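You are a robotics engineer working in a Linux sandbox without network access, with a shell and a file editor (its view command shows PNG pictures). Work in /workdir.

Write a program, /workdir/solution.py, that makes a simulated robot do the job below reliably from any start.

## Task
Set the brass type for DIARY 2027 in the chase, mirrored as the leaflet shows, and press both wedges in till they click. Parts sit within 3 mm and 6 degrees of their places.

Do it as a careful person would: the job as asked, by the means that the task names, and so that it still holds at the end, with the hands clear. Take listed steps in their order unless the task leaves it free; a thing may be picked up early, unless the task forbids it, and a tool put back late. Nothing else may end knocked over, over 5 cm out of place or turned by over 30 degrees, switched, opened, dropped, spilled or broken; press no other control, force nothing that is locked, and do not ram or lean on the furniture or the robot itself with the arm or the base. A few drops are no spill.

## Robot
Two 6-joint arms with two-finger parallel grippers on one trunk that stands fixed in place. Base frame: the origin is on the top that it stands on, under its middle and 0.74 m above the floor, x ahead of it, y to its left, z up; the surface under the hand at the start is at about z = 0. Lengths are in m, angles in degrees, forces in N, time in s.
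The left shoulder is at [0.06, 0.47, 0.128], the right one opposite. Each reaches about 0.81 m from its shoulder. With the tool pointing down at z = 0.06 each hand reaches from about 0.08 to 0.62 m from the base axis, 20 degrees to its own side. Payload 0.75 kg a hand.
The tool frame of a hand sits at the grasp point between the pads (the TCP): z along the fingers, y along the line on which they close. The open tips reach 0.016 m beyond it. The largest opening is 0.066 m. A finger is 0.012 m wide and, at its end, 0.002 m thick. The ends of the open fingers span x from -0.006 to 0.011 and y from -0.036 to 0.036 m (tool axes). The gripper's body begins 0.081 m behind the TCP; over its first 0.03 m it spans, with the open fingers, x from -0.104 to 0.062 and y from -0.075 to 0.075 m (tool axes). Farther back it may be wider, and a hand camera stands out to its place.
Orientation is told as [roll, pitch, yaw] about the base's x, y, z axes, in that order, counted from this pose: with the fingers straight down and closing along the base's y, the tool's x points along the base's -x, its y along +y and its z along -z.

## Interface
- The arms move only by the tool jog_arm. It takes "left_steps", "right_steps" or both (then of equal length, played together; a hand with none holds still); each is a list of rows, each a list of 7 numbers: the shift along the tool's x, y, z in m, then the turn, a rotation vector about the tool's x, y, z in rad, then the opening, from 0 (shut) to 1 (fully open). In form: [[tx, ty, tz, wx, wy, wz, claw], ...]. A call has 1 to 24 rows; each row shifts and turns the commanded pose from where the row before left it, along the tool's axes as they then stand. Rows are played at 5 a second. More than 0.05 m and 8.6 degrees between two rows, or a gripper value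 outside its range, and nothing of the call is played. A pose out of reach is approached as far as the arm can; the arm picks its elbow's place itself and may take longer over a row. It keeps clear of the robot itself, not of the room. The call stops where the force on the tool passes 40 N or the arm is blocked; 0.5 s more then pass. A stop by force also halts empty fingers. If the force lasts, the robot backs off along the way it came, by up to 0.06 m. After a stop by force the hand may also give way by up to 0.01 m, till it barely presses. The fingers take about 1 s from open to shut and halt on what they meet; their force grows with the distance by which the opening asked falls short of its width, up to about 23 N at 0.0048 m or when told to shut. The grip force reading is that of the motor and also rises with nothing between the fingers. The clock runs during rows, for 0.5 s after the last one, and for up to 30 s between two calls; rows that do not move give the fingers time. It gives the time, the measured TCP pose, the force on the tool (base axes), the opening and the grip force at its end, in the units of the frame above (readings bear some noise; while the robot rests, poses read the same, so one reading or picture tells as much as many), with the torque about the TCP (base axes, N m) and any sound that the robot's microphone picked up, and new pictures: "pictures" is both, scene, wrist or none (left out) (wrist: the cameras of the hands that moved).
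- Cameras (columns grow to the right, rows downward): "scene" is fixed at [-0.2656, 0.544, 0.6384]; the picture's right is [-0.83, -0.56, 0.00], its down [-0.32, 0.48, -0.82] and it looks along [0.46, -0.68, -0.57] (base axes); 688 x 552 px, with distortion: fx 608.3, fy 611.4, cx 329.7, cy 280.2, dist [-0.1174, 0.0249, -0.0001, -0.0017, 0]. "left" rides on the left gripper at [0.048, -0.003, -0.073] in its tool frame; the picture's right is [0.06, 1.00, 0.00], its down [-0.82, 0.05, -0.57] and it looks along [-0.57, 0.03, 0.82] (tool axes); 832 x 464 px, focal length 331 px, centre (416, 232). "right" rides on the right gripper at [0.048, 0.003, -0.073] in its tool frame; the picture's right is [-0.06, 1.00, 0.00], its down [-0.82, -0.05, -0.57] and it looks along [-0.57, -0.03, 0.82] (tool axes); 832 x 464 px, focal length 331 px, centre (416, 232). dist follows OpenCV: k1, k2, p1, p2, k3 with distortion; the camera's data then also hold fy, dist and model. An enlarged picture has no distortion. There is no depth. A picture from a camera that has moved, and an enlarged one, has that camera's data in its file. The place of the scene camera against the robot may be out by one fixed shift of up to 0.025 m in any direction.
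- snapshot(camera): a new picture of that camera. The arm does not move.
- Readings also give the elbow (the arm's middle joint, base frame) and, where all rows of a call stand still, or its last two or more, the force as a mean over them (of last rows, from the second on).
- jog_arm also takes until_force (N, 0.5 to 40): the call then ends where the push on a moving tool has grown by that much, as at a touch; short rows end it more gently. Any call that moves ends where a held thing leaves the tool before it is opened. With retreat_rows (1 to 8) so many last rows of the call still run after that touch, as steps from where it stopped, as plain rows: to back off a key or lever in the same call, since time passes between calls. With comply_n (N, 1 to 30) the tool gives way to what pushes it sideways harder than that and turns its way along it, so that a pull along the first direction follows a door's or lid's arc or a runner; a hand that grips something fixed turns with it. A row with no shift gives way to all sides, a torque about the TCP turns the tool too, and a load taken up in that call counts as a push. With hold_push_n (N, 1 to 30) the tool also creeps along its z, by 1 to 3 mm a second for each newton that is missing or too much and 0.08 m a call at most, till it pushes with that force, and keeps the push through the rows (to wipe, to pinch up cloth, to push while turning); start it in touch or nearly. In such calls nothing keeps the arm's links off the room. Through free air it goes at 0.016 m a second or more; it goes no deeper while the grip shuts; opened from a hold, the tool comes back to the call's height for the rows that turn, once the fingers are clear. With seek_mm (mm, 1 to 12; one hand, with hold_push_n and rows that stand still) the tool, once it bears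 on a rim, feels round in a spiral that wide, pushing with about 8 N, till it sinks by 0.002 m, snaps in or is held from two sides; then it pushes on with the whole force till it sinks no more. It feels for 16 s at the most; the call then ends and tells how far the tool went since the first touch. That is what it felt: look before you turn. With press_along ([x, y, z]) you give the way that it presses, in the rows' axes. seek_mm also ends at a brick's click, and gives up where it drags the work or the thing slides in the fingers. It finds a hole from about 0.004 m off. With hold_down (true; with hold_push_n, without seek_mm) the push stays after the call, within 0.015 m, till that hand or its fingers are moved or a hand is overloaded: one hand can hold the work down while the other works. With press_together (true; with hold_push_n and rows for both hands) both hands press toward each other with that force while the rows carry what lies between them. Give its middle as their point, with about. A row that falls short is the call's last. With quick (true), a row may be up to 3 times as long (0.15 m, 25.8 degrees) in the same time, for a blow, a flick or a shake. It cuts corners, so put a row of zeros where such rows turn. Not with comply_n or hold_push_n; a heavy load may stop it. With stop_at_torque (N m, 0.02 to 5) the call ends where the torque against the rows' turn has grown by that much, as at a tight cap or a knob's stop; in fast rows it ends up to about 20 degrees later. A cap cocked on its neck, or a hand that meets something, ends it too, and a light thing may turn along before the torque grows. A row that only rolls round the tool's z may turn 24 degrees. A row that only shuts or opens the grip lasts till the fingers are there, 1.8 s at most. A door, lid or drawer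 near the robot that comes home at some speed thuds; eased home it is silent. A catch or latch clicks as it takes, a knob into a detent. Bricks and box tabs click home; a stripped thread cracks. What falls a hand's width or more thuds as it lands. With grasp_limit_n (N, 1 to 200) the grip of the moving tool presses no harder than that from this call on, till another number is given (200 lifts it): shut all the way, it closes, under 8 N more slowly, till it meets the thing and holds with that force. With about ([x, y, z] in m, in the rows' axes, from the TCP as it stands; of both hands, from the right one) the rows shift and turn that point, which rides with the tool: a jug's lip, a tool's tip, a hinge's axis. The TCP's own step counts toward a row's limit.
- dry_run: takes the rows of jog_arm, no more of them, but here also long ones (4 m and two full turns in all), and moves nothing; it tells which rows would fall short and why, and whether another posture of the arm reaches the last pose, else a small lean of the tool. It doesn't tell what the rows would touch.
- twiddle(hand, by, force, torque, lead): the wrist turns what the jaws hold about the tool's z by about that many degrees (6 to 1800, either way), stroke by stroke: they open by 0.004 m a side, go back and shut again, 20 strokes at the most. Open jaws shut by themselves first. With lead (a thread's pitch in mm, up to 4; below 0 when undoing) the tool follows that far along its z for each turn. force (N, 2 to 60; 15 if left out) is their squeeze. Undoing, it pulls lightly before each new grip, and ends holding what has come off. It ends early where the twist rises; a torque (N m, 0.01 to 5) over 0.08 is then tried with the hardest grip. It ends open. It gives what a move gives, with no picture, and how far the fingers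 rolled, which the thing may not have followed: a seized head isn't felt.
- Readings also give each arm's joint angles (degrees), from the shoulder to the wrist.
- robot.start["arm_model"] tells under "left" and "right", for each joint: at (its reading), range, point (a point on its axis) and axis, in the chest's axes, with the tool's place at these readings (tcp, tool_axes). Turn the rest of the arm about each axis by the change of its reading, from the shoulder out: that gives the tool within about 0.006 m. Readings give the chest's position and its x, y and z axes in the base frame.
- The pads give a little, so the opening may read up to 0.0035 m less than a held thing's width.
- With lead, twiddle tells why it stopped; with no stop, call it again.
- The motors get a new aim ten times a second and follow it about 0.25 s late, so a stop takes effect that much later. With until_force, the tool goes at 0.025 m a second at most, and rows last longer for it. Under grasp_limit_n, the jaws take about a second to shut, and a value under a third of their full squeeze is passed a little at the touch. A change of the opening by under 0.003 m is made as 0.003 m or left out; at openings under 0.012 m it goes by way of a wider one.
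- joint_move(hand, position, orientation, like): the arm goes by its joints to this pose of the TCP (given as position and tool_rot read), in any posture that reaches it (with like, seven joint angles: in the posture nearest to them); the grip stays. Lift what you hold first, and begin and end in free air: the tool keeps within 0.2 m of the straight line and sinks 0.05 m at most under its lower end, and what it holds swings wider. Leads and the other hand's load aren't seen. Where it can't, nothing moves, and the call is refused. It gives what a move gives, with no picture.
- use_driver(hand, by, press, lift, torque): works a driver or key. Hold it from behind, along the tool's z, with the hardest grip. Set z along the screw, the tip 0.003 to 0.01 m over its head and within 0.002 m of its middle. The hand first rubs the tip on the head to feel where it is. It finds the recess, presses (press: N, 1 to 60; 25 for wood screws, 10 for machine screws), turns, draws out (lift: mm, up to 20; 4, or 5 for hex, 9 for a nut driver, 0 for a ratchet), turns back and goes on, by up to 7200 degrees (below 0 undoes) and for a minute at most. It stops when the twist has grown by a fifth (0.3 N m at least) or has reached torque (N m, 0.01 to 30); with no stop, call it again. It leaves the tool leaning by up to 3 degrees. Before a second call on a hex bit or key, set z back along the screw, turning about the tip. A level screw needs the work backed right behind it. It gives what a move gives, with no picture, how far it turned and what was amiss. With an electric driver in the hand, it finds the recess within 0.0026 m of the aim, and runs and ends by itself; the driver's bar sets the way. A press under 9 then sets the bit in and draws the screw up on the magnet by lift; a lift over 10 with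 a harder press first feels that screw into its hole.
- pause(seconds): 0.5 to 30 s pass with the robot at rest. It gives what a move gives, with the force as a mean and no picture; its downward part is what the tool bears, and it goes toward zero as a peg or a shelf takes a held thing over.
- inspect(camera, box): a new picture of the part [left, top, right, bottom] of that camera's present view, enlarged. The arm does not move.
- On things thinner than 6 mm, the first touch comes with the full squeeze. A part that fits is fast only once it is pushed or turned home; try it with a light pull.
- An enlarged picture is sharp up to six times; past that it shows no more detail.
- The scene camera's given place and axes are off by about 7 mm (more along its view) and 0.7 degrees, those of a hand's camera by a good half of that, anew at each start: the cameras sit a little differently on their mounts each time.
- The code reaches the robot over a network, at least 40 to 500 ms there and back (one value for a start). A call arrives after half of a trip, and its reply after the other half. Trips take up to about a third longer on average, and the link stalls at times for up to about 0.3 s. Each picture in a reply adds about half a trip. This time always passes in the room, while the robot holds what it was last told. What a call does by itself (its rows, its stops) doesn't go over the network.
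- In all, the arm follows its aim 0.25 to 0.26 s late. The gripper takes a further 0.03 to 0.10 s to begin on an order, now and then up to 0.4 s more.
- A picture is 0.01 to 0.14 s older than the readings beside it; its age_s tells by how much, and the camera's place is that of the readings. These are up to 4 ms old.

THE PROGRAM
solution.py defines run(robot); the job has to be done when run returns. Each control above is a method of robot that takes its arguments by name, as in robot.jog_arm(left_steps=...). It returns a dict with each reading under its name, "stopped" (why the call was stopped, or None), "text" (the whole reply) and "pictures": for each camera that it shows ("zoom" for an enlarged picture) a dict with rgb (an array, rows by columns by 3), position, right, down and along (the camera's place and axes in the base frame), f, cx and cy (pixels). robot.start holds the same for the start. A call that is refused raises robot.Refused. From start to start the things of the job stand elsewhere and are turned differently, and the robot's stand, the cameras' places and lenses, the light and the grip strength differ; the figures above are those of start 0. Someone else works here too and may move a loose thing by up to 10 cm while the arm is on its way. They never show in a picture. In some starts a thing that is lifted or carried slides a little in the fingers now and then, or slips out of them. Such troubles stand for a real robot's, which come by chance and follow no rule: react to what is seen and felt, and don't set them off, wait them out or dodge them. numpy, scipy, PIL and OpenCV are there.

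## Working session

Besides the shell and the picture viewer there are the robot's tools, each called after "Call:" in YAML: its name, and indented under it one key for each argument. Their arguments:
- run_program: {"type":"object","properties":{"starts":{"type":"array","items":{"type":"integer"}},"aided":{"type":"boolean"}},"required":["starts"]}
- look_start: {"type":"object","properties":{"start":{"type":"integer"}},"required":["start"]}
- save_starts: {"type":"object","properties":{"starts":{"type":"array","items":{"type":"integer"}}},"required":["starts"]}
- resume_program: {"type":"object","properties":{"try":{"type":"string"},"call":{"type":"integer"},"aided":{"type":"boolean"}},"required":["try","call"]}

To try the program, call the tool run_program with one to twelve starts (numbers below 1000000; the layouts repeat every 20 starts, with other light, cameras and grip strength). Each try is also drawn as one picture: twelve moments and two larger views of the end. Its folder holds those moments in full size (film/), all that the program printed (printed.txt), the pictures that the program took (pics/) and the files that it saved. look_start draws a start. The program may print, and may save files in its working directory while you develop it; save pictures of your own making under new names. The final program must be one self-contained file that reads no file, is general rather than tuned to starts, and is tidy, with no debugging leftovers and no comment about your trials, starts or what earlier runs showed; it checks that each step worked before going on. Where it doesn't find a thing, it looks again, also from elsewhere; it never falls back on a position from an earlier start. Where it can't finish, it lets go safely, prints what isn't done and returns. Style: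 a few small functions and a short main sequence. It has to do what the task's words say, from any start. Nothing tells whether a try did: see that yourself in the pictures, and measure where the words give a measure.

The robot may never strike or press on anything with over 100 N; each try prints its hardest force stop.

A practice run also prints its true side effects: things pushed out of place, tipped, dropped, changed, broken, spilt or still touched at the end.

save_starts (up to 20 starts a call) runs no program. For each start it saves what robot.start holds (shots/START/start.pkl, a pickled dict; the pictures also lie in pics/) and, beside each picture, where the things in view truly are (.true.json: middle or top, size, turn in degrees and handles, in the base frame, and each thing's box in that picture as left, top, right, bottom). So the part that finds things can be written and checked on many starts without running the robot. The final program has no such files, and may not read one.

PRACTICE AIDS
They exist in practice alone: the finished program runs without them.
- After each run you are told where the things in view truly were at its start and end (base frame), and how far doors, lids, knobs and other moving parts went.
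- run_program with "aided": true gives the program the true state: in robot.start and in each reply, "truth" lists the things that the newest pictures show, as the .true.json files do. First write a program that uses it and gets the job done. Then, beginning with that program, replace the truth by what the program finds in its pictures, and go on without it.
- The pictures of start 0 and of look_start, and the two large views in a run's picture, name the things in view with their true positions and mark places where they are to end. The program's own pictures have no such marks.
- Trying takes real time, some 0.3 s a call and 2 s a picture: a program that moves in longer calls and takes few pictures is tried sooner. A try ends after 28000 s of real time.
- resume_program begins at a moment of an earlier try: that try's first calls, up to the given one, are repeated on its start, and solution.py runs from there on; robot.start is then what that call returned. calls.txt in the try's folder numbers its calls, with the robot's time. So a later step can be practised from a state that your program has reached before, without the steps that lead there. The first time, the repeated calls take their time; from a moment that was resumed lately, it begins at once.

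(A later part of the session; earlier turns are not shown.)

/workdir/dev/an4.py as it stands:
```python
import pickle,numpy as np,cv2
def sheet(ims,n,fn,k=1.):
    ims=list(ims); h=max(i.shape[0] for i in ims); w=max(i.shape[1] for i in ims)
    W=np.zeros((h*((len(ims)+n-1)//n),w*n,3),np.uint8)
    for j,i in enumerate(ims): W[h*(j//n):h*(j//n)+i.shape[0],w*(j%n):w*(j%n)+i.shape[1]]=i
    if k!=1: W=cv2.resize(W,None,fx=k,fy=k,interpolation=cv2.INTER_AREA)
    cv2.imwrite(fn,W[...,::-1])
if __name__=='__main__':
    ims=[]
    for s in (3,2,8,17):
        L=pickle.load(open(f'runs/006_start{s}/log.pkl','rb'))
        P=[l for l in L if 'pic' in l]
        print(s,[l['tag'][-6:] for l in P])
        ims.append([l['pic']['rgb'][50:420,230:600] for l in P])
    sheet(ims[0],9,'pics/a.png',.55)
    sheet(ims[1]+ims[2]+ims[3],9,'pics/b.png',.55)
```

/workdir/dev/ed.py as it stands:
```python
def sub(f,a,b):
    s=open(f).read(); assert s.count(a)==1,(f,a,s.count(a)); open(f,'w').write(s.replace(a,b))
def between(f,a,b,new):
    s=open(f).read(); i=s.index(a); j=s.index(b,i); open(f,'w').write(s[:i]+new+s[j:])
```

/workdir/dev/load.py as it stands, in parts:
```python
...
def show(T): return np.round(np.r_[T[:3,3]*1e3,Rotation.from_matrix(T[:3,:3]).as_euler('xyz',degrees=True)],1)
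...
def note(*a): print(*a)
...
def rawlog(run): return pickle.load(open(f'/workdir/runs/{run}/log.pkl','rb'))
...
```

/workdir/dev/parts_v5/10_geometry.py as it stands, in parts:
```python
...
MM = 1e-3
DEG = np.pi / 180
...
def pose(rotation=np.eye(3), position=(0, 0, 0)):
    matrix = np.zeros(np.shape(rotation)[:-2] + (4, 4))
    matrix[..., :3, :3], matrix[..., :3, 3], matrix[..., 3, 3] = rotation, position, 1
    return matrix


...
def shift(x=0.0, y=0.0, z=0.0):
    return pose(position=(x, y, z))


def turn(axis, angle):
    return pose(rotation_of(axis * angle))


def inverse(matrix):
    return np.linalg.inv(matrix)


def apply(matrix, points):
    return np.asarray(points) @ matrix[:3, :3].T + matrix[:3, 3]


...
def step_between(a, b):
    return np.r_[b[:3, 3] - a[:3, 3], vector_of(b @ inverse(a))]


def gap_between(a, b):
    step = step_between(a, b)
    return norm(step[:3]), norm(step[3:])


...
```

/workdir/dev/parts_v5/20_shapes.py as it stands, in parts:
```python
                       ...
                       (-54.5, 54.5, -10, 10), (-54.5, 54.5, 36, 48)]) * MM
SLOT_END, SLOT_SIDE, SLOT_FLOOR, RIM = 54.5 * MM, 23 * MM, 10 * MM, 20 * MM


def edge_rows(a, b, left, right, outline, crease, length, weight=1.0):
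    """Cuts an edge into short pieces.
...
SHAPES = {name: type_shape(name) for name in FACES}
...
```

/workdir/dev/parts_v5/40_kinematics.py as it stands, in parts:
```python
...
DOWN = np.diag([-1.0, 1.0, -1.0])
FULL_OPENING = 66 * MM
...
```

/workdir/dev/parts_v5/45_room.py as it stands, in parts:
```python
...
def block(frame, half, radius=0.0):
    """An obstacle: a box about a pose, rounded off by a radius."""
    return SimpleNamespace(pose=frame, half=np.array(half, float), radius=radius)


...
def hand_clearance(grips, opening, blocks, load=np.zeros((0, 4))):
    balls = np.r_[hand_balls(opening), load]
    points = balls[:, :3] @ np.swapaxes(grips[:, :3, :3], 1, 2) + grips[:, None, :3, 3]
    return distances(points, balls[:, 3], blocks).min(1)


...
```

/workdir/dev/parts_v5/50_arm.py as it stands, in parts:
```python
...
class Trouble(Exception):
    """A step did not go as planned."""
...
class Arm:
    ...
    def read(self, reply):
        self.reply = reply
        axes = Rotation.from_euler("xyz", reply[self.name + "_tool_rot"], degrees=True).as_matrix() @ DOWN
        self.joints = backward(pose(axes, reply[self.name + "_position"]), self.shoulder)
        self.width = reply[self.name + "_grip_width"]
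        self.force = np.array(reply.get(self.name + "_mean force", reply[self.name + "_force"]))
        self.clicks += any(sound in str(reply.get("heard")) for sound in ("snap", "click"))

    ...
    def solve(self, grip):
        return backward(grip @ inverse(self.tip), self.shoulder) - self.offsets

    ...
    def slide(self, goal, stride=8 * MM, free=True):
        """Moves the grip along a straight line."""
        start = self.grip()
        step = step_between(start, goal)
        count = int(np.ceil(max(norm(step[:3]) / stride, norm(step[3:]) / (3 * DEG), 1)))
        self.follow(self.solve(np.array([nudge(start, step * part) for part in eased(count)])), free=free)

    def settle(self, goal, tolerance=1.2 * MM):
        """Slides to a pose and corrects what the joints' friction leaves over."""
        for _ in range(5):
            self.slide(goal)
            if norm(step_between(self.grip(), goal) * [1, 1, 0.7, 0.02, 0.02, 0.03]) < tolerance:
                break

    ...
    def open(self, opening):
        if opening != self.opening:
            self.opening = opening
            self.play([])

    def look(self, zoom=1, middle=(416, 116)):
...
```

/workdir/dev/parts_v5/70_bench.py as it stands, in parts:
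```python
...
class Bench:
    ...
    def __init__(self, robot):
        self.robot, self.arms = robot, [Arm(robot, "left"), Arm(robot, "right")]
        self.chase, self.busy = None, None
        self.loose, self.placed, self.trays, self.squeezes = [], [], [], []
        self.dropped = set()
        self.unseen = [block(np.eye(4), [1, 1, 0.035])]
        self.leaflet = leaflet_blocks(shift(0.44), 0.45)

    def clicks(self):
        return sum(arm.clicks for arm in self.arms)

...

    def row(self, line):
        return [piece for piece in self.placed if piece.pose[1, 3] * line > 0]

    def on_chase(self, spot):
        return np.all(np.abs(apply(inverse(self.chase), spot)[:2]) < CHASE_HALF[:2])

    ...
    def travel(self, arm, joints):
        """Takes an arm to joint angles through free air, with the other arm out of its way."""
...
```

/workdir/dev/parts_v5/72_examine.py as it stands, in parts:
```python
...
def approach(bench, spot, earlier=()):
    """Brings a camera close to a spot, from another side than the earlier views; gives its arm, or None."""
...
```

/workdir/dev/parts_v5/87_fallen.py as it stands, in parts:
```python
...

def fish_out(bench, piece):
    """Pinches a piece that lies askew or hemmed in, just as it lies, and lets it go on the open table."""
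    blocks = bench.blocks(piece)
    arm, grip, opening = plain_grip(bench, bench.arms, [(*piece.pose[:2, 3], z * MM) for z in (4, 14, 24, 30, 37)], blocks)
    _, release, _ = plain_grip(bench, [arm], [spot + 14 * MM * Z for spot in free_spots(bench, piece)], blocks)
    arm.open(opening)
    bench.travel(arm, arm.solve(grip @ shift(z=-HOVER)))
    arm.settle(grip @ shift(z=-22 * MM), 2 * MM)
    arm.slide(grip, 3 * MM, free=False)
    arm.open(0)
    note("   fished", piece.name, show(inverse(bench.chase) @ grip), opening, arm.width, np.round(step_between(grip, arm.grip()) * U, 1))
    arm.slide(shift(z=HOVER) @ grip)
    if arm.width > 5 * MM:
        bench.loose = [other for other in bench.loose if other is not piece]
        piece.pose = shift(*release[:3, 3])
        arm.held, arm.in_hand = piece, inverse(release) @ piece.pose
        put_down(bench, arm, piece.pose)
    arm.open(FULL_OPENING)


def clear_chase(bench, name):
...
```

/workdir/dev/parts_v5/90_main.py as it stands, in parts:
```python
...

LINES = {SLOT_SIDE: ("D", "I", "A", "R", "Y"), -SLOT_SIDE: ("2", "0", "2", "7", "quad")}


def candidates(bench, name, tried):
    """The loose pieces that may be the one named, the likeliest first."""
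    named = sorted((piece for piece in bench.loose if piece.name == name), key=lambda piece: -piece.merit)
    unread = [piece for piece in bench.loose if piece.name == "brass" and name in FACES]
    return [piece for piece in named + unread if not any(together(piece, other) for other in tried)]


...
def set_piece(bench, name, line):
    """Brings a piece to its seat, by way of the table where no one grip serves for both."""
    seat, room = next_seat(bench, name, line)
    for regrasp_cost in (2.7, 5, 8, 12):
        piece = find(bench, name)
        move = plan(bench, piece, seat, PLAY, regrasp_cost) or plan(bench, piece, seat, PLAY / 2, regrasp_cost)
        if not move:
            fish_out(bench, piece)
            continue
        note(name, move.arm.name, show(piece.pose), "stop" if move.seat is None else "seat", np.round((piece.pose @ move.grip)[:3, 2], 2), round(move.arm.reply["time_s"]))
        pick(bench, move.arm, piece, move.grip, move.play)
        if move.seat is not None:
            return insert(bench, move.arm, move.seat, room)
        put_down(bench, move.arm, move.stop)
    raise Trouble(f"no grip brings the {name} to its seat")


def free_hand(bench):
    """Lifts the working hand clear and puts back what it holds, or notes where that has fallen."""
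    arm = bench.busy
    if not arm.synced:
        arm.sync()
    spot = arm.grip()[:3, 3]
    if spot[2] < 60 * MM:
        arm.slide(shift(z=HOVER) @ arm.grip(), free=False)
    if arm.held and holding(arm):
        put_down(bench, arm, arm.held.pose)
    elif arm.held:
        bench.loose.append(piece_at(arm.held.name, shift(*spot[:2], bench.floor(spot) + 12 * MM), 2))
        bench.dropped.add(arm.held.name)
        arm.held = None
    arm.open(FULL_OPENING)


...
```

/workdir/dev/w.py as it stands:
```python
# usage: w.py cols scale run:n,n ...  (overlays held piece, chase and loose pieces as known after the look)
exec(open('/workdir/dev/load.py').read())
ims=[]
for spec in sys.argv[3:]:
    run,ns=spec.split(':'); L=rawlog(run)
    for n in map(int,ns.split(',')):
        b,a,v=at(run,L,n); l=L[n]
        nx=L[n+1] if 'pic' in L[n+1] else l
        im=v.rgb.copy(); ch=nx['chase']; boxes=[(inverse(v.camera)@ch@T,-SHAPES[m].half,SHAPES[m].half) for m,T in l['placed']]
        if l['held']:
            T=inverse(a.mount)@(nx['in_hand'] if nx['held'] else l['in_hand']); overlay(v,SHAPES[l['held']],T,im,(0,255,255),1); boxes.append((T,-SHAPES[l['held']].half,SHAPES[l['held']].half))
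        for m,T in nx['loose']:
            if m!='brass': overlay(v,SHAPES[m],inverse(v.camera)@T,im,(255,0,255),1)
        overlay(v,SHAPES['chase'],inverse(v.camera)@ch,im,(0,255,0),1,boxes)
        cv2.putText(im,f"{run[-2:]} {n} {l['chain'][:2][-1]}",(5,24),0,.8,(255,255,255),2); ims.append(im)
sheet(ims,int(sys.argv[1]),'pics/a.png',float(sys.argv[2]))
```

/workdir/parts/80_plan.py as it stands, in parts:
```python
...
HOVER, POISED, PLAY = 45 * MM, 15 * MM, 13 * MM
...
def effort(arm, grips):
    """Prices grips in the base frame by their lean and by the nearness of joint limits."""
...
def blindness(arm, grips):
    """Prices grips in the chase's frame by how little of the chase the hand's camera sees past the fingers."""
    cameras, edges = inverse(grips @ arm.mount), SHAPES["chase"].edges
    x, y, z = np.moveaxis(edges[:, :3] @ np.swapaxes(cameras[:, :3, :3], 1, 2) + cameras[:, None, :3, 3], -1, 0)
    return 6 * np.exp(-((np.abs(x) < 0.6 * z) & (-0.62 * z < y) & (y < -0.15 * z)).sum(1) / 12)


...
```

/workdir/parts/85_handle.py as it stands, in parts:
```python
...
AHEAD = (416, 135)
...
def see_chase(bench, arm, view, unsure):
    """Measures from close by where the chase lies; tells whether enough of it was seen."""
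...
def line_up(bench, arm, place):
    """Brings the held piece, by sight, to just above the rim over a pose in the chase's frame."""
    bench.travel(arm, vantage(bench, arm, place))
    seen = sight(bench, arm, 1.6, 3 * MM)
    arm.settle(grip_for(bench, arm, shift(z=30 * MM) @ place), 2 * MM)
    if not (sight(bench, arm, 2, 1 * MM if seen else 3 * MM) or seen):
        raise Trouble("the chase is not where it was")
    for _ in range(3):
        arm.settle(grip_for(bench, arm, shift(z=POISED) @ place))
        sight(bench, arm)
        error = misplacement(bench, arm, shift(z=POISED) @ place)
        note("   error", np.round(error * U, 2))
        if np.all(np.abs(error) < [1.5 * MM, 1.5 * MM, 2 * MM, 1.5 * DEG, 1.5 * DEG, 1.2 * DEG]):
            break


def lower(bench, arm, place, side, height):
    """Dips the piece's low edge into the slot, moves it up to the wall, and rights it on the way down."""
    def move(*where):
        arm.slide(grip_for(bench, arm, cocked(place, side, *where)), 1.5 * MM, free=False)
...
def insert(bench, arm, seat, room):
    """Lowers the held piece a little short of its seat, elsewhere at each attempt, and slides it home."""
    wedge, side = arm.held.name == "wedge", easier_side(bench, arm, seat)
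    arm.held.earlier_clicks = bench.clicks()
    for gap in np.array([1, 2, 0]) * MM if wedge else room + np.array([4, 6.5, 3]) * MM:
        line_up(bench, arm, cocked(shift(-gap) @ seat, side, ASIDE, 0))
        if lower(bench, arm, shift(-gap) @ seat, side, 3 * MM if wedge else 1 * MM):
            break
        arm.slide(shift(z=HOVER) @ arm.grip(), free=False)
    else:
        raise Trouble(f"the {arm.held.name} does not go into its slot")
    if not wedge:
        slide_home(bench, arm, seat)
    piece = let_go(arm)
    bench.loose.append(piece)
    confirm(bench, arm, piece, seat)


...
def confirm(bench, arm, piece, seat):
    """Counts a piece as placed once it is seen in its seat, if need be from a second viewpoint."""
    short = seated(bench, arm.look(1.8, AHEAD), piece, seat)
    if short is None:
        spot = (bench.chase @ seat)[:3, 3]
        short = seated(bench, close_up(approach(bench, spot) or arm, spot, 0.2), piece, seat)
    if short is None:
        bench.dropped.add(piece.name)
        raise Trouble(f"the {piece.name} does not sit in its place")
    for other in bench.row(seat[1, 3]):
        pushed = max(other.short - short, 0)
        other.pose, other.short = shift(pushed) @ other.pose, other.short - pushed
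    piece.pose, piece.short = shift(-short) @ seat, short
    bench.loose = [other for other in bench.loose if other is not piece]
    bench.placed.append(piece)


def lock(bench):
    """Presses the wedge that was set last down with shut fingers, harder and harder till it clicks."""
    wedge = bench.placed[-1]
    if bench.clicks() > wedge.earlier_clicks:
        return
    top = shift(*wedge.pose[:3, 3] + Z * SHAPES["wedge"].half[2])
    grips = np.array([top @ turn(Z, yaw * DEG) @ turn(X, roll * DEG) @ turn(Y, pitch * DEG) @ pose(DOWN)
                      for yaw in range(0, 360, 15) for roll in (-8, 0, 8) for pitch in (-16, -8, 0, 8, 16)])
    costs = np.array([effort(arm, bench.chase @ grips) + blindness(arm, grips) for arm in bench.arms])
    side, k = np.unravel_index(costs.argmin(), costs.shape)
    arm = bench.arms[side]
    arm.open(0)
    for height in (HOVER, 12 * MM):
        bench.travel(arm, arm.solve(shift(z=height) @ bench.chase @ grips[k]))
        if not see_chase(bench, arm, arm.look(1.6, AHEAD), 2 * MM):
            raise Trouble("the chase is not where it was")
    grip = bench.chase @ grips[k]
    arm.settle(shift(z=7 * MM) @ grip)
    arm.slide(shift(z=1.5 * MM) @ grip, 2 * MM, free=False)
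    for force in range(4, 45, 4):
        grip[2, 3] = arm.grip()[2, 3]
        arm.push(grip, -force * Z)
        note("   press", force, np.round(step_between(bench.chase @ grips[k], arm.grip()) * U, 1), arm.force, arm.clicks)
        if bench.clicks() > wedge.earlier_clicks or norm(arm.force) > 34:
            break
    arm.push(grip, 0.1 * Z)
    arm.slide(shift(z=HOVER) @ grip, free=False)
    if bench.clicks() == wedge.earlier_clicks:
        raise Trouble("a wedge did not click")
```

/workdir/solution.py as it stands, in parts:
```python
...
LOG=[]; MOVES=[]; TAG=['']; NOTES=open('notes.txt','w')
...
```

```bash
cd /workdir && cat > /tmp/e2.py <<'EOF'
exec(open('/workdir/dev/ed.py').read())
f='parts/85_handle.py'
sub(f,'''1.2 * DEG]):
            break

''','''1.2 * DEG]):
            break
    if error[2] > 3.5 * MM:
        bench.shaken = set(LINES)
        raise Trouble(f"something is in the way of the {arm.held.name}")

''')
sub(f,'''    else:
        raise Trouble(f"the {arm.held.name} does not go into its slot")''','''    else:
        bench.shaken = set(LINES)
        raise Trouble(f"the {arm.held.name} does not go into its slot")''')
sub(f,'''        bench.dropped.add(piece.name)
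        raise Trouble(f"the {piece.name} does not sit''','''        bench.note_fall(piece)
        raise Trouble(f"the {piece.name} does not sit''')
between(f,'def lock(bench):','    arm.slide(shift(z=1.5 * MM) @ grip','''def poise(bench, spot, stroke=0.0):
    """Brings shut fingers, by sight, over a spot in the chase's frame; gives the arm and the grip's pose at that spot."""
    grips = np.array([shift(*spot) @ turn(Z, yaw * DEG) @ turn(X, roll * DEG) @ turn(Y, pitch * DEG) @ pose(DOWN)
                      for yaw in range(0, 360, 15) for roll in (-8, 0, 8) for pitch in (-16, -8, 0, 8, 16)])
    costs = np.array([np.maximum(effort(arm, bench.chase @ grips), effort(arm, bench.chase @ shift(stroke) @ grips))
                      + blindness(arm, grips) for arm in bench.arms])
    side, k = np.unravel_index(costs.argmin(), costs.shape)
    arm = bench.arms[side]
    arm.open(0)
    for height in (HOVER, 12 * MM):
        bench.travel(arm, arm.solve(shift(z=height) @ bench.chase @ grips[k]))
        if not see_chase(bench, arm, arm.look(1.6, AHEAD), 2 * MM):
            raise Trouble("the chase is not where it was")
    arm.settle(shift(z=7 * MM) @ bench.chase @ grips[k])
    return arm, bench.chase @ grips[k]


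def close_line(bench, line):
    """Pushes the pieces of a line together again, with shut fingers that come in over the rim."""
    last = bench.row(line)[-1]
    start = np.array([-SLOT_END - 12 * MM, line, RIM + 3.5 * MM])
    arm, grip = poise(bench, start, last.pose[0, 3] - start[0])
    path = np.array([shift(*bench.chase[:3, 0] * x) for x in np.arange(0, 2 * SLOT_END, MM)]) @ grip
    touch = np.argmax(hand_clearance(path, 0, [block(bench.chase @ last.pose, SHAPES[last.name].half)]) < -MM)
    arm.settle(grip)
    arm.slide(path[touch], 3 * MM, free=False)
    left_over = gap_between(arm.grip(), path[touch])[0]
    note("   closed", line, touch, np.round(step_between(path[touch], arm.grip()) * U, 1), arm.force)
    arm.slide(shift(z=HOVER) @ path[touch - 10], free=False)
    arm.open(FULL_OPENING)
    if left_over > 7 * MM:
        raise Trouble("the line does not close up")


def lock(bench):
    """Presses the wedge that was set last down with shut fingers, harder and harder till it clicks."""
    wedge = bench.placed[-1]
    if bench.clicks() > wedge.earlier_clicks:
        return
    arm, grip = poise(bench, wedge.pose[:3, 3] + Z * SHAPES["wedge"].half[2])
''')
sub(f,'''        note("   press", force, np.round(step_between(bench.chase @ grips[k], arm.grip()) * U, 1), arm.force, arm.clicks)''','''        note("   press", force, show(inverse(bench.chase) @ arm.grip()), arm.force, arm.clicks)''')
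f='parts/70_bench.py'
sub(f,"        self.dropped = set()\n","        self.dropped, self.shaken = set(), set()\n")
sub(f,'''    def row(self, line):''','''    def note_fall(self, piece):
        """A piece that falls near the chase may come to lie on it, and may knock the lines apart."""
        self.dropped.add(piece.name)
        if gap_between(piece.pose, self.chase)[0] < 0.15:
            self.shaken = set(LINES)

    def row(self, line):''')
f='parts/90_main.py'
sub(f,'''LINES = {SLOT_SIDE: ("D", "I", "A", "R", "Y"), -SLOT_SIDE: ("2", "0", "2", "7", "quad")}


def cand''','def cand')
sub(f,'''        bench.dropped.add(arm.held.name)
''','''        bench.note_fall(bench.loose[-1])
''')
sub(f,'''            continue
        note(name''','''            continue
        if line in bench.shaken and bench.row(line) and not bench.on_chase(piece.pose[:3, 3]):
            bench.shaken.remove(line)
            close_line(bench, line)
        note(name''')
f='parts/20_shapes.py'
sub(f,'''10 * MM, 20 * MM

''','''10 * MM, 20 * MM
LINES = {SLOT_SIDE: ("D", "I", "A", "R", "Y"), -SLOT_SIDE: ("2", "0", "2", "7", "quad")}

''')
f='parts/87_fallen.py'
sub(f,'''    """Pinches a piece that lies askew or hemmed in, just as it lies, and lets it go on the open table."""''','''    """Pinches a piece that lies askew or hemmed in and lets it go on the open table; tells whether it got one."""''')
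sub(f,'''    if arm.width > 5 * MM:
''','''    caught = arm.width > 5 * MM
    if caught:
''')
sub(f,'''    arm.open(FULL_OPENING)
''','''    arm.open(FULL_OPENING)
    return caught
''')
sub(f,'''            fish_out(bench, piece)
''','''            if not fish_out(bench, piece):
                break
''')
EOF
python /tmp/e2.py && sed -n 1,12p parts/90_main.py && sed -n 48,70p parts/90_main.py
```

```text
# ---------------------------------------------------------------- the job

def candidates(bench, name, tried):
    """The loose pieces that may be the one named, the likeliest first."""
    named = sorted((piece for piece in bench.loose if piece.name == name), key=lambda piece: -piece.merit)
    unread = [piece for piece in bench.loose if piece.name == "brass" and name in FACES]
    return [piece for piece in named + unread if not any(together(piece, other) for other in tried)]


def find(bench, name):
def next_seat(bench, name, line):
    """Where a piece belongs, in the chase's frame, and how far its neighbour stands short of its own seat."""
    half, row = SHAPES[name].half, bench.row(line)
    end = SLOT_END - sum(2 * SHAPES[piece.name].half[0] for piece in row)
    x = 0.3 * MM - SLOT_END + half[0] if name == "wedge" else end - half[0]
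    return shift(x, line, SLOT_FLOOR + half[2]), row[-1].short if row else 0


def set_piece(bench, name, line):
    """Brings a piece to its seat, by way of the table where no one grip serves for both."""
    seat, room = next_seat(bench, name, line)
    for regrasp_cost in (2.7, 5, 8, 12):
        piece = find(bench, name)
        move = plan(bench, piece, seat, PLAY, regrasp_cost) or plan(bench, piece, seat, PLAY / 2, regrasp_cost)
        if not move:
            fish_out(bench, piece)
            continue
        if line in bench.shaken and bench.row(line) and not bench.on_chase(piece.pose[:3, 3]):
            bench.shaken.remove(line)
            close_line(bench, line)
        note(name, move.arm.name, show(piece.pose), "stop" if move.seat is None else "seat", np.round((piece.pose @ move.grip)[:3, 2], 2), round(move.arm.reply["time_s"]))
        pick(bench, move.arm, piece, move.grip, move.play)
        if move.seat is not None:
```

```bash
cd /workdir && cat > /tmp/e3.py <<'EOF'
exec(open('/workdir/dev/ed.py').read())
f='parts/90_main.py'
sub(f,'''        if line in bench.shaken and bench.row(line) and not bench.on_chase(piece.pose[:3, 3]):
            bench.shaken.remove(line)
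            close_line(bench, line)
''','''        if line in bench.shaken and not bench.on_chase(piece.pose[:3, 3]):
            bench.shaken.remove(line)
            if bench.row(line):
                close_line(bench, line)
''')
EOF
python /tmp/e3.py; cat > dev/p_knock.py <<'EOF'
_confirm=confirm
def confirm(bench,arm,piece,seat):
    grip=arm.grip()@shift(z=HOVER); op=arm.opening
    _confirm(bench,arm,piece,seat)
    if piece.name in ('I','Y','0','quad') and gap_between(arm.grip()@shift(z=HOVER),grip)[0]<.003:
        arm.settle(grip@shift(z=-.018),.002); arm.settle(grip); arm.open(0)
        d=.011 if piece.name in ('Y','quad') else .03
        arm.slide(shift(*-d*bench.chase[:3,0]+Z*.0005)@grip,.003,free=False); arm.open(op); arm.slide(arm.grip()@shift(z=-HOVER))
        note('KNOCK',piece.name); bench.shaken={seat[1,3]}
_close=close_line
def close_line(bench,line):
    _close(bench,line); approach(bench,apply(bench.chase,[0,0,.02])).look(1.6); note('   AFTER',len(LOG)-1)
EOF
python dev/build.py dev/logging.inc dev/p_knock.py
```

```text
2009 lines
```

Call:
run_program:
  starts: [66,73,74]

```text
start 66: the program ran to its end; ended at 1369 s after 680 calls; force stops 7, the hardest at 46 N; side effects: chase wedge is still touched; picture: runs/025_start66/film.png
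truly, at the start (base frame, m): type chase middle [0.352, 0.042, 0.01], turned -173.0 degrees; type letter d middle [0.499, 0.028, 0.012], turned 177.0 degrees; type letter i middle [0.281, 0.329, 0.006], turned 109.0 degrees; type letter a middle [0.5, 0.163, 0.012], turned 161.0 degrees; type letter r middle [0.431, 0.472, 0.012], turned 104.0 degrees; type letter y middle [0.268, 0.44, 0.012], turned -88.0 degrees; type figure two middle [0.21, -0.188, 0.012], turned 64.0 degrees; type figure nought middle [0.489, -0.124, 0.012], turned 120.0 degrees; type figure two middle [0.18, -0.093, 0.012], turned -142.0 degrees; type figure seven middle [0.209, -0.043, 0.012], turned -47.0 degrees; blank quad middle [0.442, -0.315, 0.018], turned 35.0 degrees; locking wedge middle [0.358, -0.085, 0.007], turned -49.0 degrees; locking wedge middle [0.208, 0.086, 0.007], turned 1.0 degrees; type letter e middle [0.403, 0.233, 0.02], turned -89.0 degrees; type figure six middle [0.368, -0.199, 0.02], turned -84.0 degrees; letter galley middle [0.375, 0.26, 0.007], turned -90.0 degrees
truly, at the end (base frame, m): type chase middle [0.346, -0.057, 0.01], turned -147.0 degrees; type letter d middle [0.322, -0.101, 0.022], turned -147.0 degrees; type letter i middle [0.336, -0.092, 0.022], turned -147.0 degrees; type letter a middle [0.349, -0.083, 0.022], turned -147.0 degrees; type letter r middle [0.377, -0.065, 0.022], turned -147.0 degrees; type letter y middle [0.394, -0.054, 0.022], turned -148.0 degrees; type figure two middle [0.325, -0.044, 0.022], turned -147.0 degrees; type figure nought middle [0.31, -0.053, 0.022], turned 33.0 degrees; type figure two middle [0.295, -0.063, 0.022], turned -147.0 degrees; type figure seven middle [0.339, -0.034, 0.022], turned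 -147.0 degrees; blank quad middle [0.367, -0.016, 0.02], turned -146.0 degrees; locking wedge middle [0.281, 0.459, 0.198], turned 0.0 degrees; locking wedge middle [0.208, 0.086, 0.007], turned 1.0 degrees; type letter p middle [0.337, 0.341, 0.02], turned -87.0 degrees; letter galley middle [0.375, 0.26, 0.007], turned -90.0 degrees; type letter e middle [0.403, 0.233, 0.02], turned -89.0 degrees
Trouble: the I is not seen between the fingers
Trouble: the 2 does not lie as it did
Trouble: something is in the way of the wedge
Trouble: the left arm did not get there: stopped in row 9 (left hand): the force on the tool passed its limit at 42 N (the readings are from after the stop); the commanded pose is now the measured one
Trouble: the left arm did not get there: stopped in row 5 (left hand): the force on the tool passed its limit at 41 N (the readings are from after the stop); the commanded pose is now the measured one
Trouble: the left arm did not get there: stopped in row 1 (left hand): the force on the tool passed its limit at 41 N (the readings are from after the stop); the commanded pose is now the measured one
Trouble: the left arm did not get there: stopped in row 6 (left hand): the force on the tool passed its limit at 40 N (the readings are from after the stop); the commanded pose is now the measured one
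Trouble: the left arm did not get there: stopped in row 5 (left hand): the force on the tool passed its limit at 46 N (the readings are from after the stop); the commanded pose is now the measured one
Trouble: the left arm did not get there: stopped in row 5 (left hand): the force on the tool passed its limit at 44 N (the readings are from after the stop); the commanded pose is now the measured one
Not done: set the upper wedge, press the upper wedge, set the lower wedge, press the lower wedge
placed 10 clicks [0, 0]

start 73: the program ran to its end; ended at 1384 s after 613 calls; force stops 0; side effects: none; picture: runs/025_start73/film.png
truly, at the start (base frame, m): type chase middle [0.184, -0.01, 0.01], turned 158.0 degrees; type letter d middle [0.094, 0.142, 0.012], turned 163.0 degrees; type letter i middle [0.183, 0.09, 0.012], turned 174.0 degrees; type letter a middle [0.372, -0.068, 0.012], turned 67.0 degrees; type letter r middle [0.435, 0.177, 0.012], turned -14.0 degrees; type letter y middle [0.29, 0.113, 0.02], turned -118.0 degrees; type figure two middle [0.313, -0.266, 0.02], turned 42.0 degrees; type figure nought middle [0.287, -0.376, 0.02], turned -144.0 degrees; type figure two middle [0.333, 0.009, 0.012], turned -92.0 degrees; type figure seven middle [0.478, -0.243, 0.012], turned 160.0 degrees; blank quad middle [0.194, -0.115, 0.01], turned -112.0 degrees; locking wedge middle [0.146, 0.178, 0.007], turned 22.0 degrees; locking wedge middle [0.065, -0.113, 0.007], turned 67.0 degrees; type letter e middle [0.353, 0.183, 0.02], turned -89.0 degrees; type figure six middle [0.287, -0.216, 0.02], turned -90.0 degrees; letter galley middle [0.325, 0.21, 0.007], turned -90.0 degrees
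truly, at the end (base frame, m): type chase middle [0.185, -0.009, 0.01], turned 157.0 degrees; type letter d middle [0.135, -0.013, 0.022], turned 157.0 degrees; type letter i middle [0.15, -0.02, 0.022], turned -23.0 degrees; type letter a middle [0.165, -0.026, 0.022], turned 157.0 degrees; type letter r middle [0.184, -0.034, 0.022], turned 157.0 degrees; type letter y middle [0.204, -0.042, 0.022], turned 158.0 degrees; type figure two middle [0.184, 0.016, 0.022], turned 157.0 degrees; type figure nought middle [0.168, 0.023, 0.022], turned 157.0 degrees; type figure two middle [0.151, 0.03, 0.022], turned 157.0 degrees; type figure seven middle [0.2, 0.009, 0.022], turned 157.0 degrees; blank quad middle [0.219, 0.001, 0.02], turned -23.0 degrees; locking wedge middle [0.237, -0.006, 0.023], turned 157.0 degrees; locking wedge middle [0.22, -0.049, 0.023], turned -22.0 degrees; type letter p middle [0.287, 0.291, 0.02], turned -87.0 degrees; figure galley middle [0.325, -0.28, 0.007], turned -90.0 degrees; type figure six middle [0.287, -0.216, 0.02], turned -90.0 degrees
placed 12 clicks [0, 2]

start 74: the program ran to its end; ended at 1359 s after 674 calls; force stops 0; side effects: none; picture: runs/025_start74/film.png
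truly, at the start (base frame, m): type chase middle [0.294, -0.081, 0.01], turned 62.0 degrees; type letter d middle [0.187, 0.019, 0.012], turned -51.0 degrees; type letter i middle [0.394, 0.191, 0.02], turned -21.0 degrees; type letter a middle [0.323, 0.326, 0.012], turned -177.0 degrees; type letter r middle [0.307, 0.138, 0.02], turned -135.0 degrees; type letter y middle [0.505, -0.075, 0.012], turned 159.0 degrees; type figure two middle [0.18, -0.231, 0.012], turned 101.0 degrees; type figure nought middle [0.409, -0.126, 0.012], turned 132.0 degrees; type figure two middle [0.559, -0.295, 0.012], turned -60.0 degrees; type figure seven middle [0.352, -0.402, 0.02], turned -30.0 degrees; blank quad middle [0.239, -0.438, 0.01], turned 11.0 degrees; locking wedge middle [0.463, 0.164, 0.007], turned -130.0 degrees; locking wedge middle [0.166, -0.091, 0.007], turned -64.0 degrees; type letter e middle [0.37, 0.135, 0.02], turned -93.0 degrees; letter galley middle [0.344, 0.164, 0.007], turned -94.0 degrees; figure galley middle [0.375, -0.33, 0.007], turned -90.0 degrees
truly, at the end (base frame, m): type chase middle [0.294, -0.079, 0.01], turned 62.0 degrees; type letter d middle [0.295, -0.03, 0.022], turned 62.0 degrees; type letter i middle [0.287, -0.044, 0.022], turned 62.0 degrees; type letter a middle [0.279, -0.058, 0.022], turned 62.0 degrees; type letter r middle [0.27, -0.076, 0.022], turned 62.0 degrees; type letter y middle [0.26, -0.094, 0.022], turned 62.0 degrees; type figure two middle [0.336, -0.05, 0.022], turned 61.0 degrees; type figure nought middle [0.328, -0.066, 0.022], turned -119.0 degrees; type figure two middle [0.319, -0.081, 0.022], turned 61.0 degrees; type figure seven middle [0.311, -0.096, 0.022], turned 61.0 degrees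; blank quad middle [0.301, -0.115, 0.02], turned 62.0 degrees; locking wedge middle [0.251, -0.11, 0.023], turned -118.0 degrees; locking wedge middle [0.292, -0.132, 0.023], turned 62.0 degrees; figure galley middle [0.375, -0.33, 0.007], turned -90.0 degrees; type letter p middle [0.308, 0.264, 0.02], turned -87.0 degrees; type figure six middle [0.337, -0.266, 0.02], turned -90.0 degrees
Trouble: the 2 does not lie as it did
Trouble: something is in the way of the wedge
placed 12 clicks [0, 2]
```

```bash
cd /workdir && for s in 66 73 74; do echo == $s; grep -E "KNOCK|closed|AFTER|TROUBLE" runs/025_start$s/notes.txt | cut -c1-130; done; grep -n -v TEXT runs/025_start66/notes.txt | awk '/KNOCK quad/{c=1} c' | head -70 | cut -c1-160
```

```text
== 66
TROUBLE the I is not seen between the fingers 341 268
KNOCK I
   closed 0.023 78 [ 1.8  0.1  2.  -0.1 -0.2  0. ] [ 3.73 -4.18  0.44]
   AFTER 61
KNOCK Y
KNOCK 0
   closed -0.023 80 [ 1.   0.6 -0.5 -0.  -0.   0.3] [ 3.7  -4.44 -1.09]
   AFTER 115
TROUBLE the 2 does not lie as it did 944 953
KNOCK quad
TROUBLE something is in the way of the wedge 1290 1237
TROUBLE the left arm did not get there: stopped in row 9 (left hand): the force on the tool passed its limit at 42 N (the readings
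TROUBLE the left arm did not get there: stopped in row 5 (left hand): the force on the tool passed its limit at 41 N (the readings
TROUBLE the left arm did not get there: stopped in row 1 (left hand): the force on the tool passed its limit at 41 N (the readings
TROUBLE the left arm did not get there: stopped in row 6 (left hand): the force on the tool passed its limit at 40 N (the readings
TROUBLE the left arm did not get there: stopped in row 5 (left hand): the force on the tool passed its limit at 46 N (the readings
TROUBLE the left arm did not get there: stopped in row 5 (left hand): the force on the tool passed its limit at 44 N (the readings
== 73
KNOCK I
   closed 0.023 83 [ 2.1 -0.   0.1 -0.  -0.2  0.2] [ 1.1  -3.07  2.46]
   AFTER 51
KNOCK Y
KNOCK 0
   closed -0.023 78 [-0.3  0.4  0.7  0.1 -0.  -0.1] [-0.19 -5.94  0.46]
   AFTER 100
KNOCK quad
   closed -0.023 20 [ 0.7  0.4  0.4  0.2 -0.1 -0.3] [ 2.03  3.22 -0.76]
   AFTER 142
== 74
KNOCK I
   closed 0.023 83 [-2.1 -0.9  1.8  0.1  0.3  0. ] [-2.88 -5.43  2.66]
   AFTER 51
KNOCK Y
KNOCK 0
   closed -0.023 79 [ 0.9 -0.6  1.4 -0.4  0.   0.2] [-3.23 -6.17  2.29]
   AFTER 99
TROUBLE the 2 does not lie as it did 557 770
KNOCK quad
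TROUBLE something is in the way of the wedge 1023 960
   closed 0.023 21 [-1.8 -0.4  1.  -0.4  0.3  0.1] [-2.65 -6.13  1.86]
   AFTER 146
   closed -0.023 20 [-0.1 -0.2  0.7  0.1 -0.   0.1] [-2.72 -5.15  1.98]
   AFTER 160
259:KNOCK quad
260:   examine wedge 159 [22.1  9.   8.7  3.8  0.8] [0.44 0.3  0.3  0.24 0.21] [356.1 -85.9   5.6 -41.5  89.7  89.2]
261:wedge left [356.1 -85.9   5.6 -41.5  89.7  89.2] seat [ 0.42 -0.48 -0.77] 1157
262:   hover 160 0.59 [ 0.3 -0.4  1.  -0.2  0.1 -0.2]
263:   gripped 0.0237 [-1.1 -0.  -0.5  0.  -0.  -0. ]
264:   held 161 0.45 0.48 36 [-0.6  0.1  0.4  0.   0.3 -0.2] 0.0237
265:   held 162 0.45 0.52 36 [-0.1  0.1  0.2 -0.3 -0.6  0. ] 0.0237
266:   chase 162 0.4 48 [ 1.23 -0.55 -0.32  0.02  0.03  0.06]
267:   held 163 0.54 0.57 36 [-0.1  0.  -0.1 -0.  -0.6 -0.1] 0.0237
268:   chase 163 0.34 16 [ 0.06 -0.01 -0.15  0.    0.01  0.11]
269:   held 164 0.47 0.51 36 [ 0.3 -0.1 -0.2 -0.2 -0.5  0.2] 0.024
270:   chase 164 0.21 15 [ 0.02 -0.21 -0.08 -0.    0.01 -0.04]
271:   error [-2.08  2.48  8.41  0.64  0.21 -0.92]
272:   held 165 0.42 0.53 36 [ 1.3  0.1 -1.4  0.4 -1.1 -0.5] 0.0237
273:   chase 165 0.23 16 [ 0.04 -0.06 -0.08 -0.02 -0.01  0.16]
274:   error [-1.14  1.89  9.12  0.81 -0.41 -0.  ]
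275:   held 166 0.04 0.57 34 [ 5.7  0.1 -3.8 -0.1  0.   0.8] 0.024
276:   chase 166 0.34 17 [-0.13  0.    0.03  0.03 -0.02  0.1 ]
277:   error [ 0.31  0.57  9.18 -0.25  0.11 -0.86]
278:TROUBLE something is in the way of the wedge 1290 1237
280:TROUBLE the left arm did not get there: stopped in row 9 (left hand): the force on the tool passed its limit at 42 N (the readings are from after the stop);
282:   held 167 0.03 0.35 33 [-3.5 -0.  -4.6  0.3 -7.5 -0.6] 0.0237
284:TROUBLE the left arm did not get there: stopped in row 5 (left hand): the force on the tool passed its limit at 41 N (the readings are from after the stop);
286:   held 168 0.25 0.27 33 [-0.2 -0.2  0.3 -0.1  0.2 -0.1] 0.0237
288:TROUBLE the left arm did not get there: stopped in row 1 (left hand): the force on the tool passed its limit at 41 N (the readings are from after the stop);
290:   held 169 0.27 0.29 33 [ 0.2 -0.1 -0.5 -0.2 -0.2 -0. ] 0.0237
292:TROUBLE the left arm did not get there: stopped in row 6 (left hand): the force on the tool passed its limit at 40 N (the readings are from after the stop);
294:   held 170 0.27 0.3 33 [-0.   0.2 -0.1  0.1  0.   0. ] 0.0237
296:TROUBLE the left arm did not get there: stopped in row 5 (left hand): the force on the tool passed its limit at 46 N (the readings are from after the stop);
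298:   held 171 0.15 0.35 32 [ 1.  -0.  -4.1  0.1 -0.9 -0.3] 0.0234
300:TROUBLE the left arm did not get there: stopped in row 5 (left hand): the force on the tool passed its limit at 44 N (the readings are from after the stop);
302:   held 172 0.03 0.42 41 [-3.4  0.  -2.9  0.1 -2.8 -0.1] 0.0225
```

```bash
cd /workdir && python dev/w.py 2 0.9 025_start66:160,164,166,167,168,172; cat > dev/t44.py <<'EOF'
exec(open('/workdir/dev/load.py').read())
L=rawlog(sys.argv[1]); lo,hi=map(int,sys.argv[2:4])
for m in L[-1]['moves']:
    if lo<=m['pic']<=hi: print(m['pic'],m['h'],'/'.join(m['chain'][1:4]),round(m['time']),show(m['grip']),np.round(m['force']),m['width'],np.round(np.degrees(m['joints']-m['command']),1),(m['stopped'] or '')[:20])
EOF
python dev/t44.py 025_start66 160 169
```

```text
160 left come_down_on/pick/set_piece 1228 [ 274.   458.9  197.3 -179.9    0.3 -179.9] [ 0. -0. -0.] 0.0384 [-0.5  0.1  1.2 -0.  -0.6 -1.1] 
160 right sweep/travel/park 1237 [ 281.3 -459.9  200.3  179.7   -0.1 -180. ] [3. 0. 1.] 0.0381 [-0.1  1.4  0.3 -0.  -0.1 -0.4] 
160 left sweep/travel/come_down_on 1246 [341.4 -60.5  40.5 179.1  40.  130. ] [-1.  4.  1.] 0.0384 [ 0.5  0.8  0.2 -0.2  0.1  0.1] 
161 left slide/settle/come_down_on 1248 [347.  -74.2  21.2 179.6  39.9 130.2] [-1.  4.  1.] 0.0384 [-0.   0.8  0.2  0.5  0.3 -0.7] 
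161 left slide/settle/come_down_on 1250 [353.4 -83.9   7.1 179.7  39.9 130.3] [-2.  3.  1.] 0.0384 [-0.2  1.  -0.   0.9  0.5 -1.1] 
161 left slide/settle/come_down_on 1251 [ 353.6  -84.4    7.5 -179.9   40.   130.5] [ 1. -3. -1.] 0.0384 [-0.2  3.4 -0.8  0.7  0.4 -1. ] 
161 left slide/settle/come_down_on 1252 [353.1 -81.7   5.6 179.9  39.3 130.5] [ 2. -4. -2.] 0.0384 [-0.2  3.5 -1.   0.3  0.6 -0.6] 
161 left pick/set_piece/persist 1253 [352.2 -81.4   5.7 180.   39.1 130.4] [ 1. -2. -1.] 0.0237 [-0.2  3.4 -0.9 -0.4  0.6  0.1] 
161 left slide/pick/set_piece 1256 [353.2 -80.7  50.1 179.9  39.3 130.6] [-0. -0. -2.] 0.0237 [-0.1  3.3  0.3  1.  -0.1 -1.5] 
162 left sweep/travel/line_up 1257 [352.4 -80.8  80.5 179.9  39.2 130.4] [-0. -0. -2.] 0.0237 [-0.1  3.2  0.3  0.3  0.  -0.6] 
162 left sweep/travel/line_up 1265 [368.   21.3 105.5 167.4 -48.7  15.7] [ 2. -4. -2.] 0.0237 [ 0.2  3.  -0.2 -0.3  0.  -0.4] 
162 left sweep/travel/line_up 1266 [368.3  20.2  76.8 166.5 -48.9  16.7] [-0. -0.  1.] 0.0237 [-0.2  0.8 -0.4 -0.3  0.5 -0.2] 
163 left slide/settle/line_up 1268 [399.8  23.9  59.7 166.2 -49.1  17.6] [-2.  3.  1.] 0.0237 [-0.1  0.6  0.4 -0.7  0.4 -0.4] 
164 left slide/settle/line_up 1270 [402.8  21.9  53.3 165.8 -50.6  17.6] [-2.  3.  9.] 0.0237 [ 0.3  0.1 -0.6 -0.1  0.7  0.2] 
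164 left slide/settle/line_up 1272 [402.8  21.5  53.1 165.7 -50.7  17.6] [-2.  6. 12.] 0.0237 [ 0.3 -0.3 -0.9  0.5  1.   0.3] 
164 left slide/settle/line_up 1273 [402.6  21.2  53.2 165.5 -50.7  17.6] [-1.  4. 15.] 0.0237 [ 0.3 -0.7 -1.   1.   1.   0.3] 
164 left slide/settle/line_up 1274 [402.7  20.6  53.  165.6 -50.7  17.4] [-0.  4. 17.] 0.024 [ 0.3 -0.9 -1.1  1.4  0.9  0.6] 
164 left slide/settle/line_up 1276 [403.   20.1  52.4 165.3 -50.7  17.5] [ 1. -0. 21.] 0.024 [ 0.4 -1.1 -1.1  1.8  0.6  0.5] 
165 left slide/settle/line_up 1278 [403.3  20.2  52.4 165.  -50.6  18.8] [-0.  5. 16.] 0.024 [ 0.5 -1.2 -0.8  1.3  0.5  0.8] 
165 left slide/settle/line_up 1279 [402.7  19.9  52.4 165.1 -51.4  18.2] [ 1.  1. 18.] 0.024 [ 0.5 -1.5 -1.2  1.6  0.8  0.5] 
165 left slide/settle/line_up 1280 [402.8  19.8  52.  165.9 -51.5  17.1] [ 0.  0. 21.] 0.024 [-0.  -1.7 -1.3  2.2  0.9  0.6] 
165 left slide/settle/line_up 1282 [402.8  20.3  51.5 165.4 -51.3  17.9] [ 1. -1. 23.] 0.024 [ 0.  -1.9 -1.4  2.5  0.8  0.5] 
165 left slide/settle/line_up 1283 [402.4  20.5  51.1 165.2 -51.2  18.2] [ 3. -2. 22.] 0.0237 [ 0.4 -2.2 -1.4  2.8  0.4  0.3] 
166 left slide/settle/line_up 1285 [402.   20.1  49.8 165.2 -52.2  18.1] [ 2.  0. 23.] 0.024 [ 0.3 -2.2 -1.7  1.9  0.7  0.6] 
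166 left slide/settle/line_up 1287 [401.9  20.1  49.  165.4 -52.3  17.9] [ 1. -1. 24.] 0.024 [-0.1 -2.4 -1.9  2.5  1.1  0.6] 
166 left slide/settle/line_up 1288 [401.3  20.2  46.5 165.6 -52.   17.6] [ 3. -3. 24.] 0.024 [-0.2 -2.6 -1.8  2.7  0.9  0.6] 
166 left slide/settle/line_up 1289 [400.7  20.4  45.4 165.7 -51.8  17.6] [ 3. -5. 24.] 0.024 [-0.3 -2.7 -1.8  2.7  0.4  0.6] 
166 left slide/settle/line_up 1290 [400.3  20.7  44.5 165.8 -51.7  17.6] [ 2. -6. 24.] 0.024 [-0.4 -2.8 -1.8  2.7  0.3  0.5] 
167 left slide/free_hand/persist 1293 [393.5  31.6  46.6 171.2 -48.8  15.1] [-0. -0. -3.] 0.024 [-0.2  3.1  0.3 -0.2  0.2 -0.5] 
167 left sweep/travel/put_down 1294 [385.3  39.8  42.6 175.  -46.   13.8] [ 1. -1.  0.] 0.0237 [-0.1  2.4  0.1 -0.2  0.2 -0.4] 
167 left sweep/travel/put_down 1297 [384.6  33.8  33.  156.9 -33.2  42.7] [ 1. -2. -0.] 0.0237 [0. 0. 0. 0. 0. 0.] stopped in row 9 (le
167 left slide/free_hand/persist 1300 [375.7  39.7  43.7 161.3 -32.1  40.7] [ 0. -0. -2.] 0.0237 [ 0.   2.7  0.7 -0.1 -0.4 -0.1] 
167 left sweep/travel/put_down 1301 [366.1  46.   41.4 165.2 -30.9  39.2] [ 0. -1. -2.] 0.0237 [-0.   2.5  1.   0.1 -0.5 -0.4] 
167 left sweep/travel/put_down 1308 [ 354.6  -85.2   48.3 -178.2   34.3  132.2] [-1.  2.  1.] 0.0237 [ 0.2  0.8  0.4 -0.1  0.   0.3] 
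167 left sweep/travel/put_down 1309 [ 351.6  -86.4   39.9 -178.2   35.5  132.1] [ 1. -2.  0.] 0.0237 [ 0.2  1.5 -0.5 -0.6  0.9  0.3] 
168 left slide/settle/put_down 1312 [ 357.1  -97.    36.7 -178.8   32.9  130.4] [-5. 10. 24.] 0.0237 [-0.4 -3.7 -0.3  0.8 -0.6  0.1] 
168 left slide/settle/put_down 1314 [ 357.3  -97.2   36.5 -179.    33.1  130.2] [-3. -1. 32.] 0.0237 [-0.6 -4.1 -1.1  0.4 -1.2  0.6] 
168 left slide/settle/put_down 1316 [ 357.4  -97.1   36.5 -179.    33.1  130.2] [-4. -3. 32.] 0.0237 [-0.8 -4.4 -1.3  0.3 -1.6  0.6] 
168 left slide/settle/put_down 1318 [ 357.5  -96.4   36.4 -179.3   32.9  129.9] [-4. -3. 36.] 0.0237 [-1.  -4.6 -1.6  0.2 -1.6  0.9] 
168 left slide/settle/put_down 1319 [ 357.7  -96.4   36.8 -179.3   32.9  130.1] [-0.  2.  4.] 0.0237 [0. 0. 0. 0. 0. 0.] stopped in row 5 (le
168 left slide/free_hand/persist 1322 [ 352.2  -87.4   46.7 -179.9   28.9  130.7] [ 0.  0. -2.] 0.0237 [-0.1  2.6  0.7  0.4  0.1 -0.4] 
168 left sweep/travel/put_down 1324 [355.2 -84.6  36.1 180.   28.8 130.7] [-5.  4. 23.] 0.0237 [-0.9 -3.6 -0.4  0.2 -0.5 -0.3] 
169 left slide/settle/put_down 1326 [ 363.   -92.4   36.3 -179.1   32.4  130.8] [-6.  5. 36.] 0.0237 [-0.5 -4.8 -1.8 -0.2 -0.1  0.7] 
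169 left slide/settle/put_down 1327 [ 363.3  -92.6   36.7 -179.2   32.6  130.6] [-1.  2.  4.] 0.0237 [0. 0. 0. 0. 0. 0.] stopped in row 1 (le
169 left slide/free_hand/persist 1330 [ 358.6  -83.4   43.5 -179.9   28.5  131. ] [-0.  1. -2.] 0.0237 [ 0.   2.2  1.1  0.2 -0.4 -0.3] 
169 left sweep/travel/put_down 1331 [357.3 -79.6  36.1 179.9  28.6 130.9] [-0. -1. 11.] 0.0237 [ 0.2 -0.3  0.2 -0.1 -0.4  0. ] 
```

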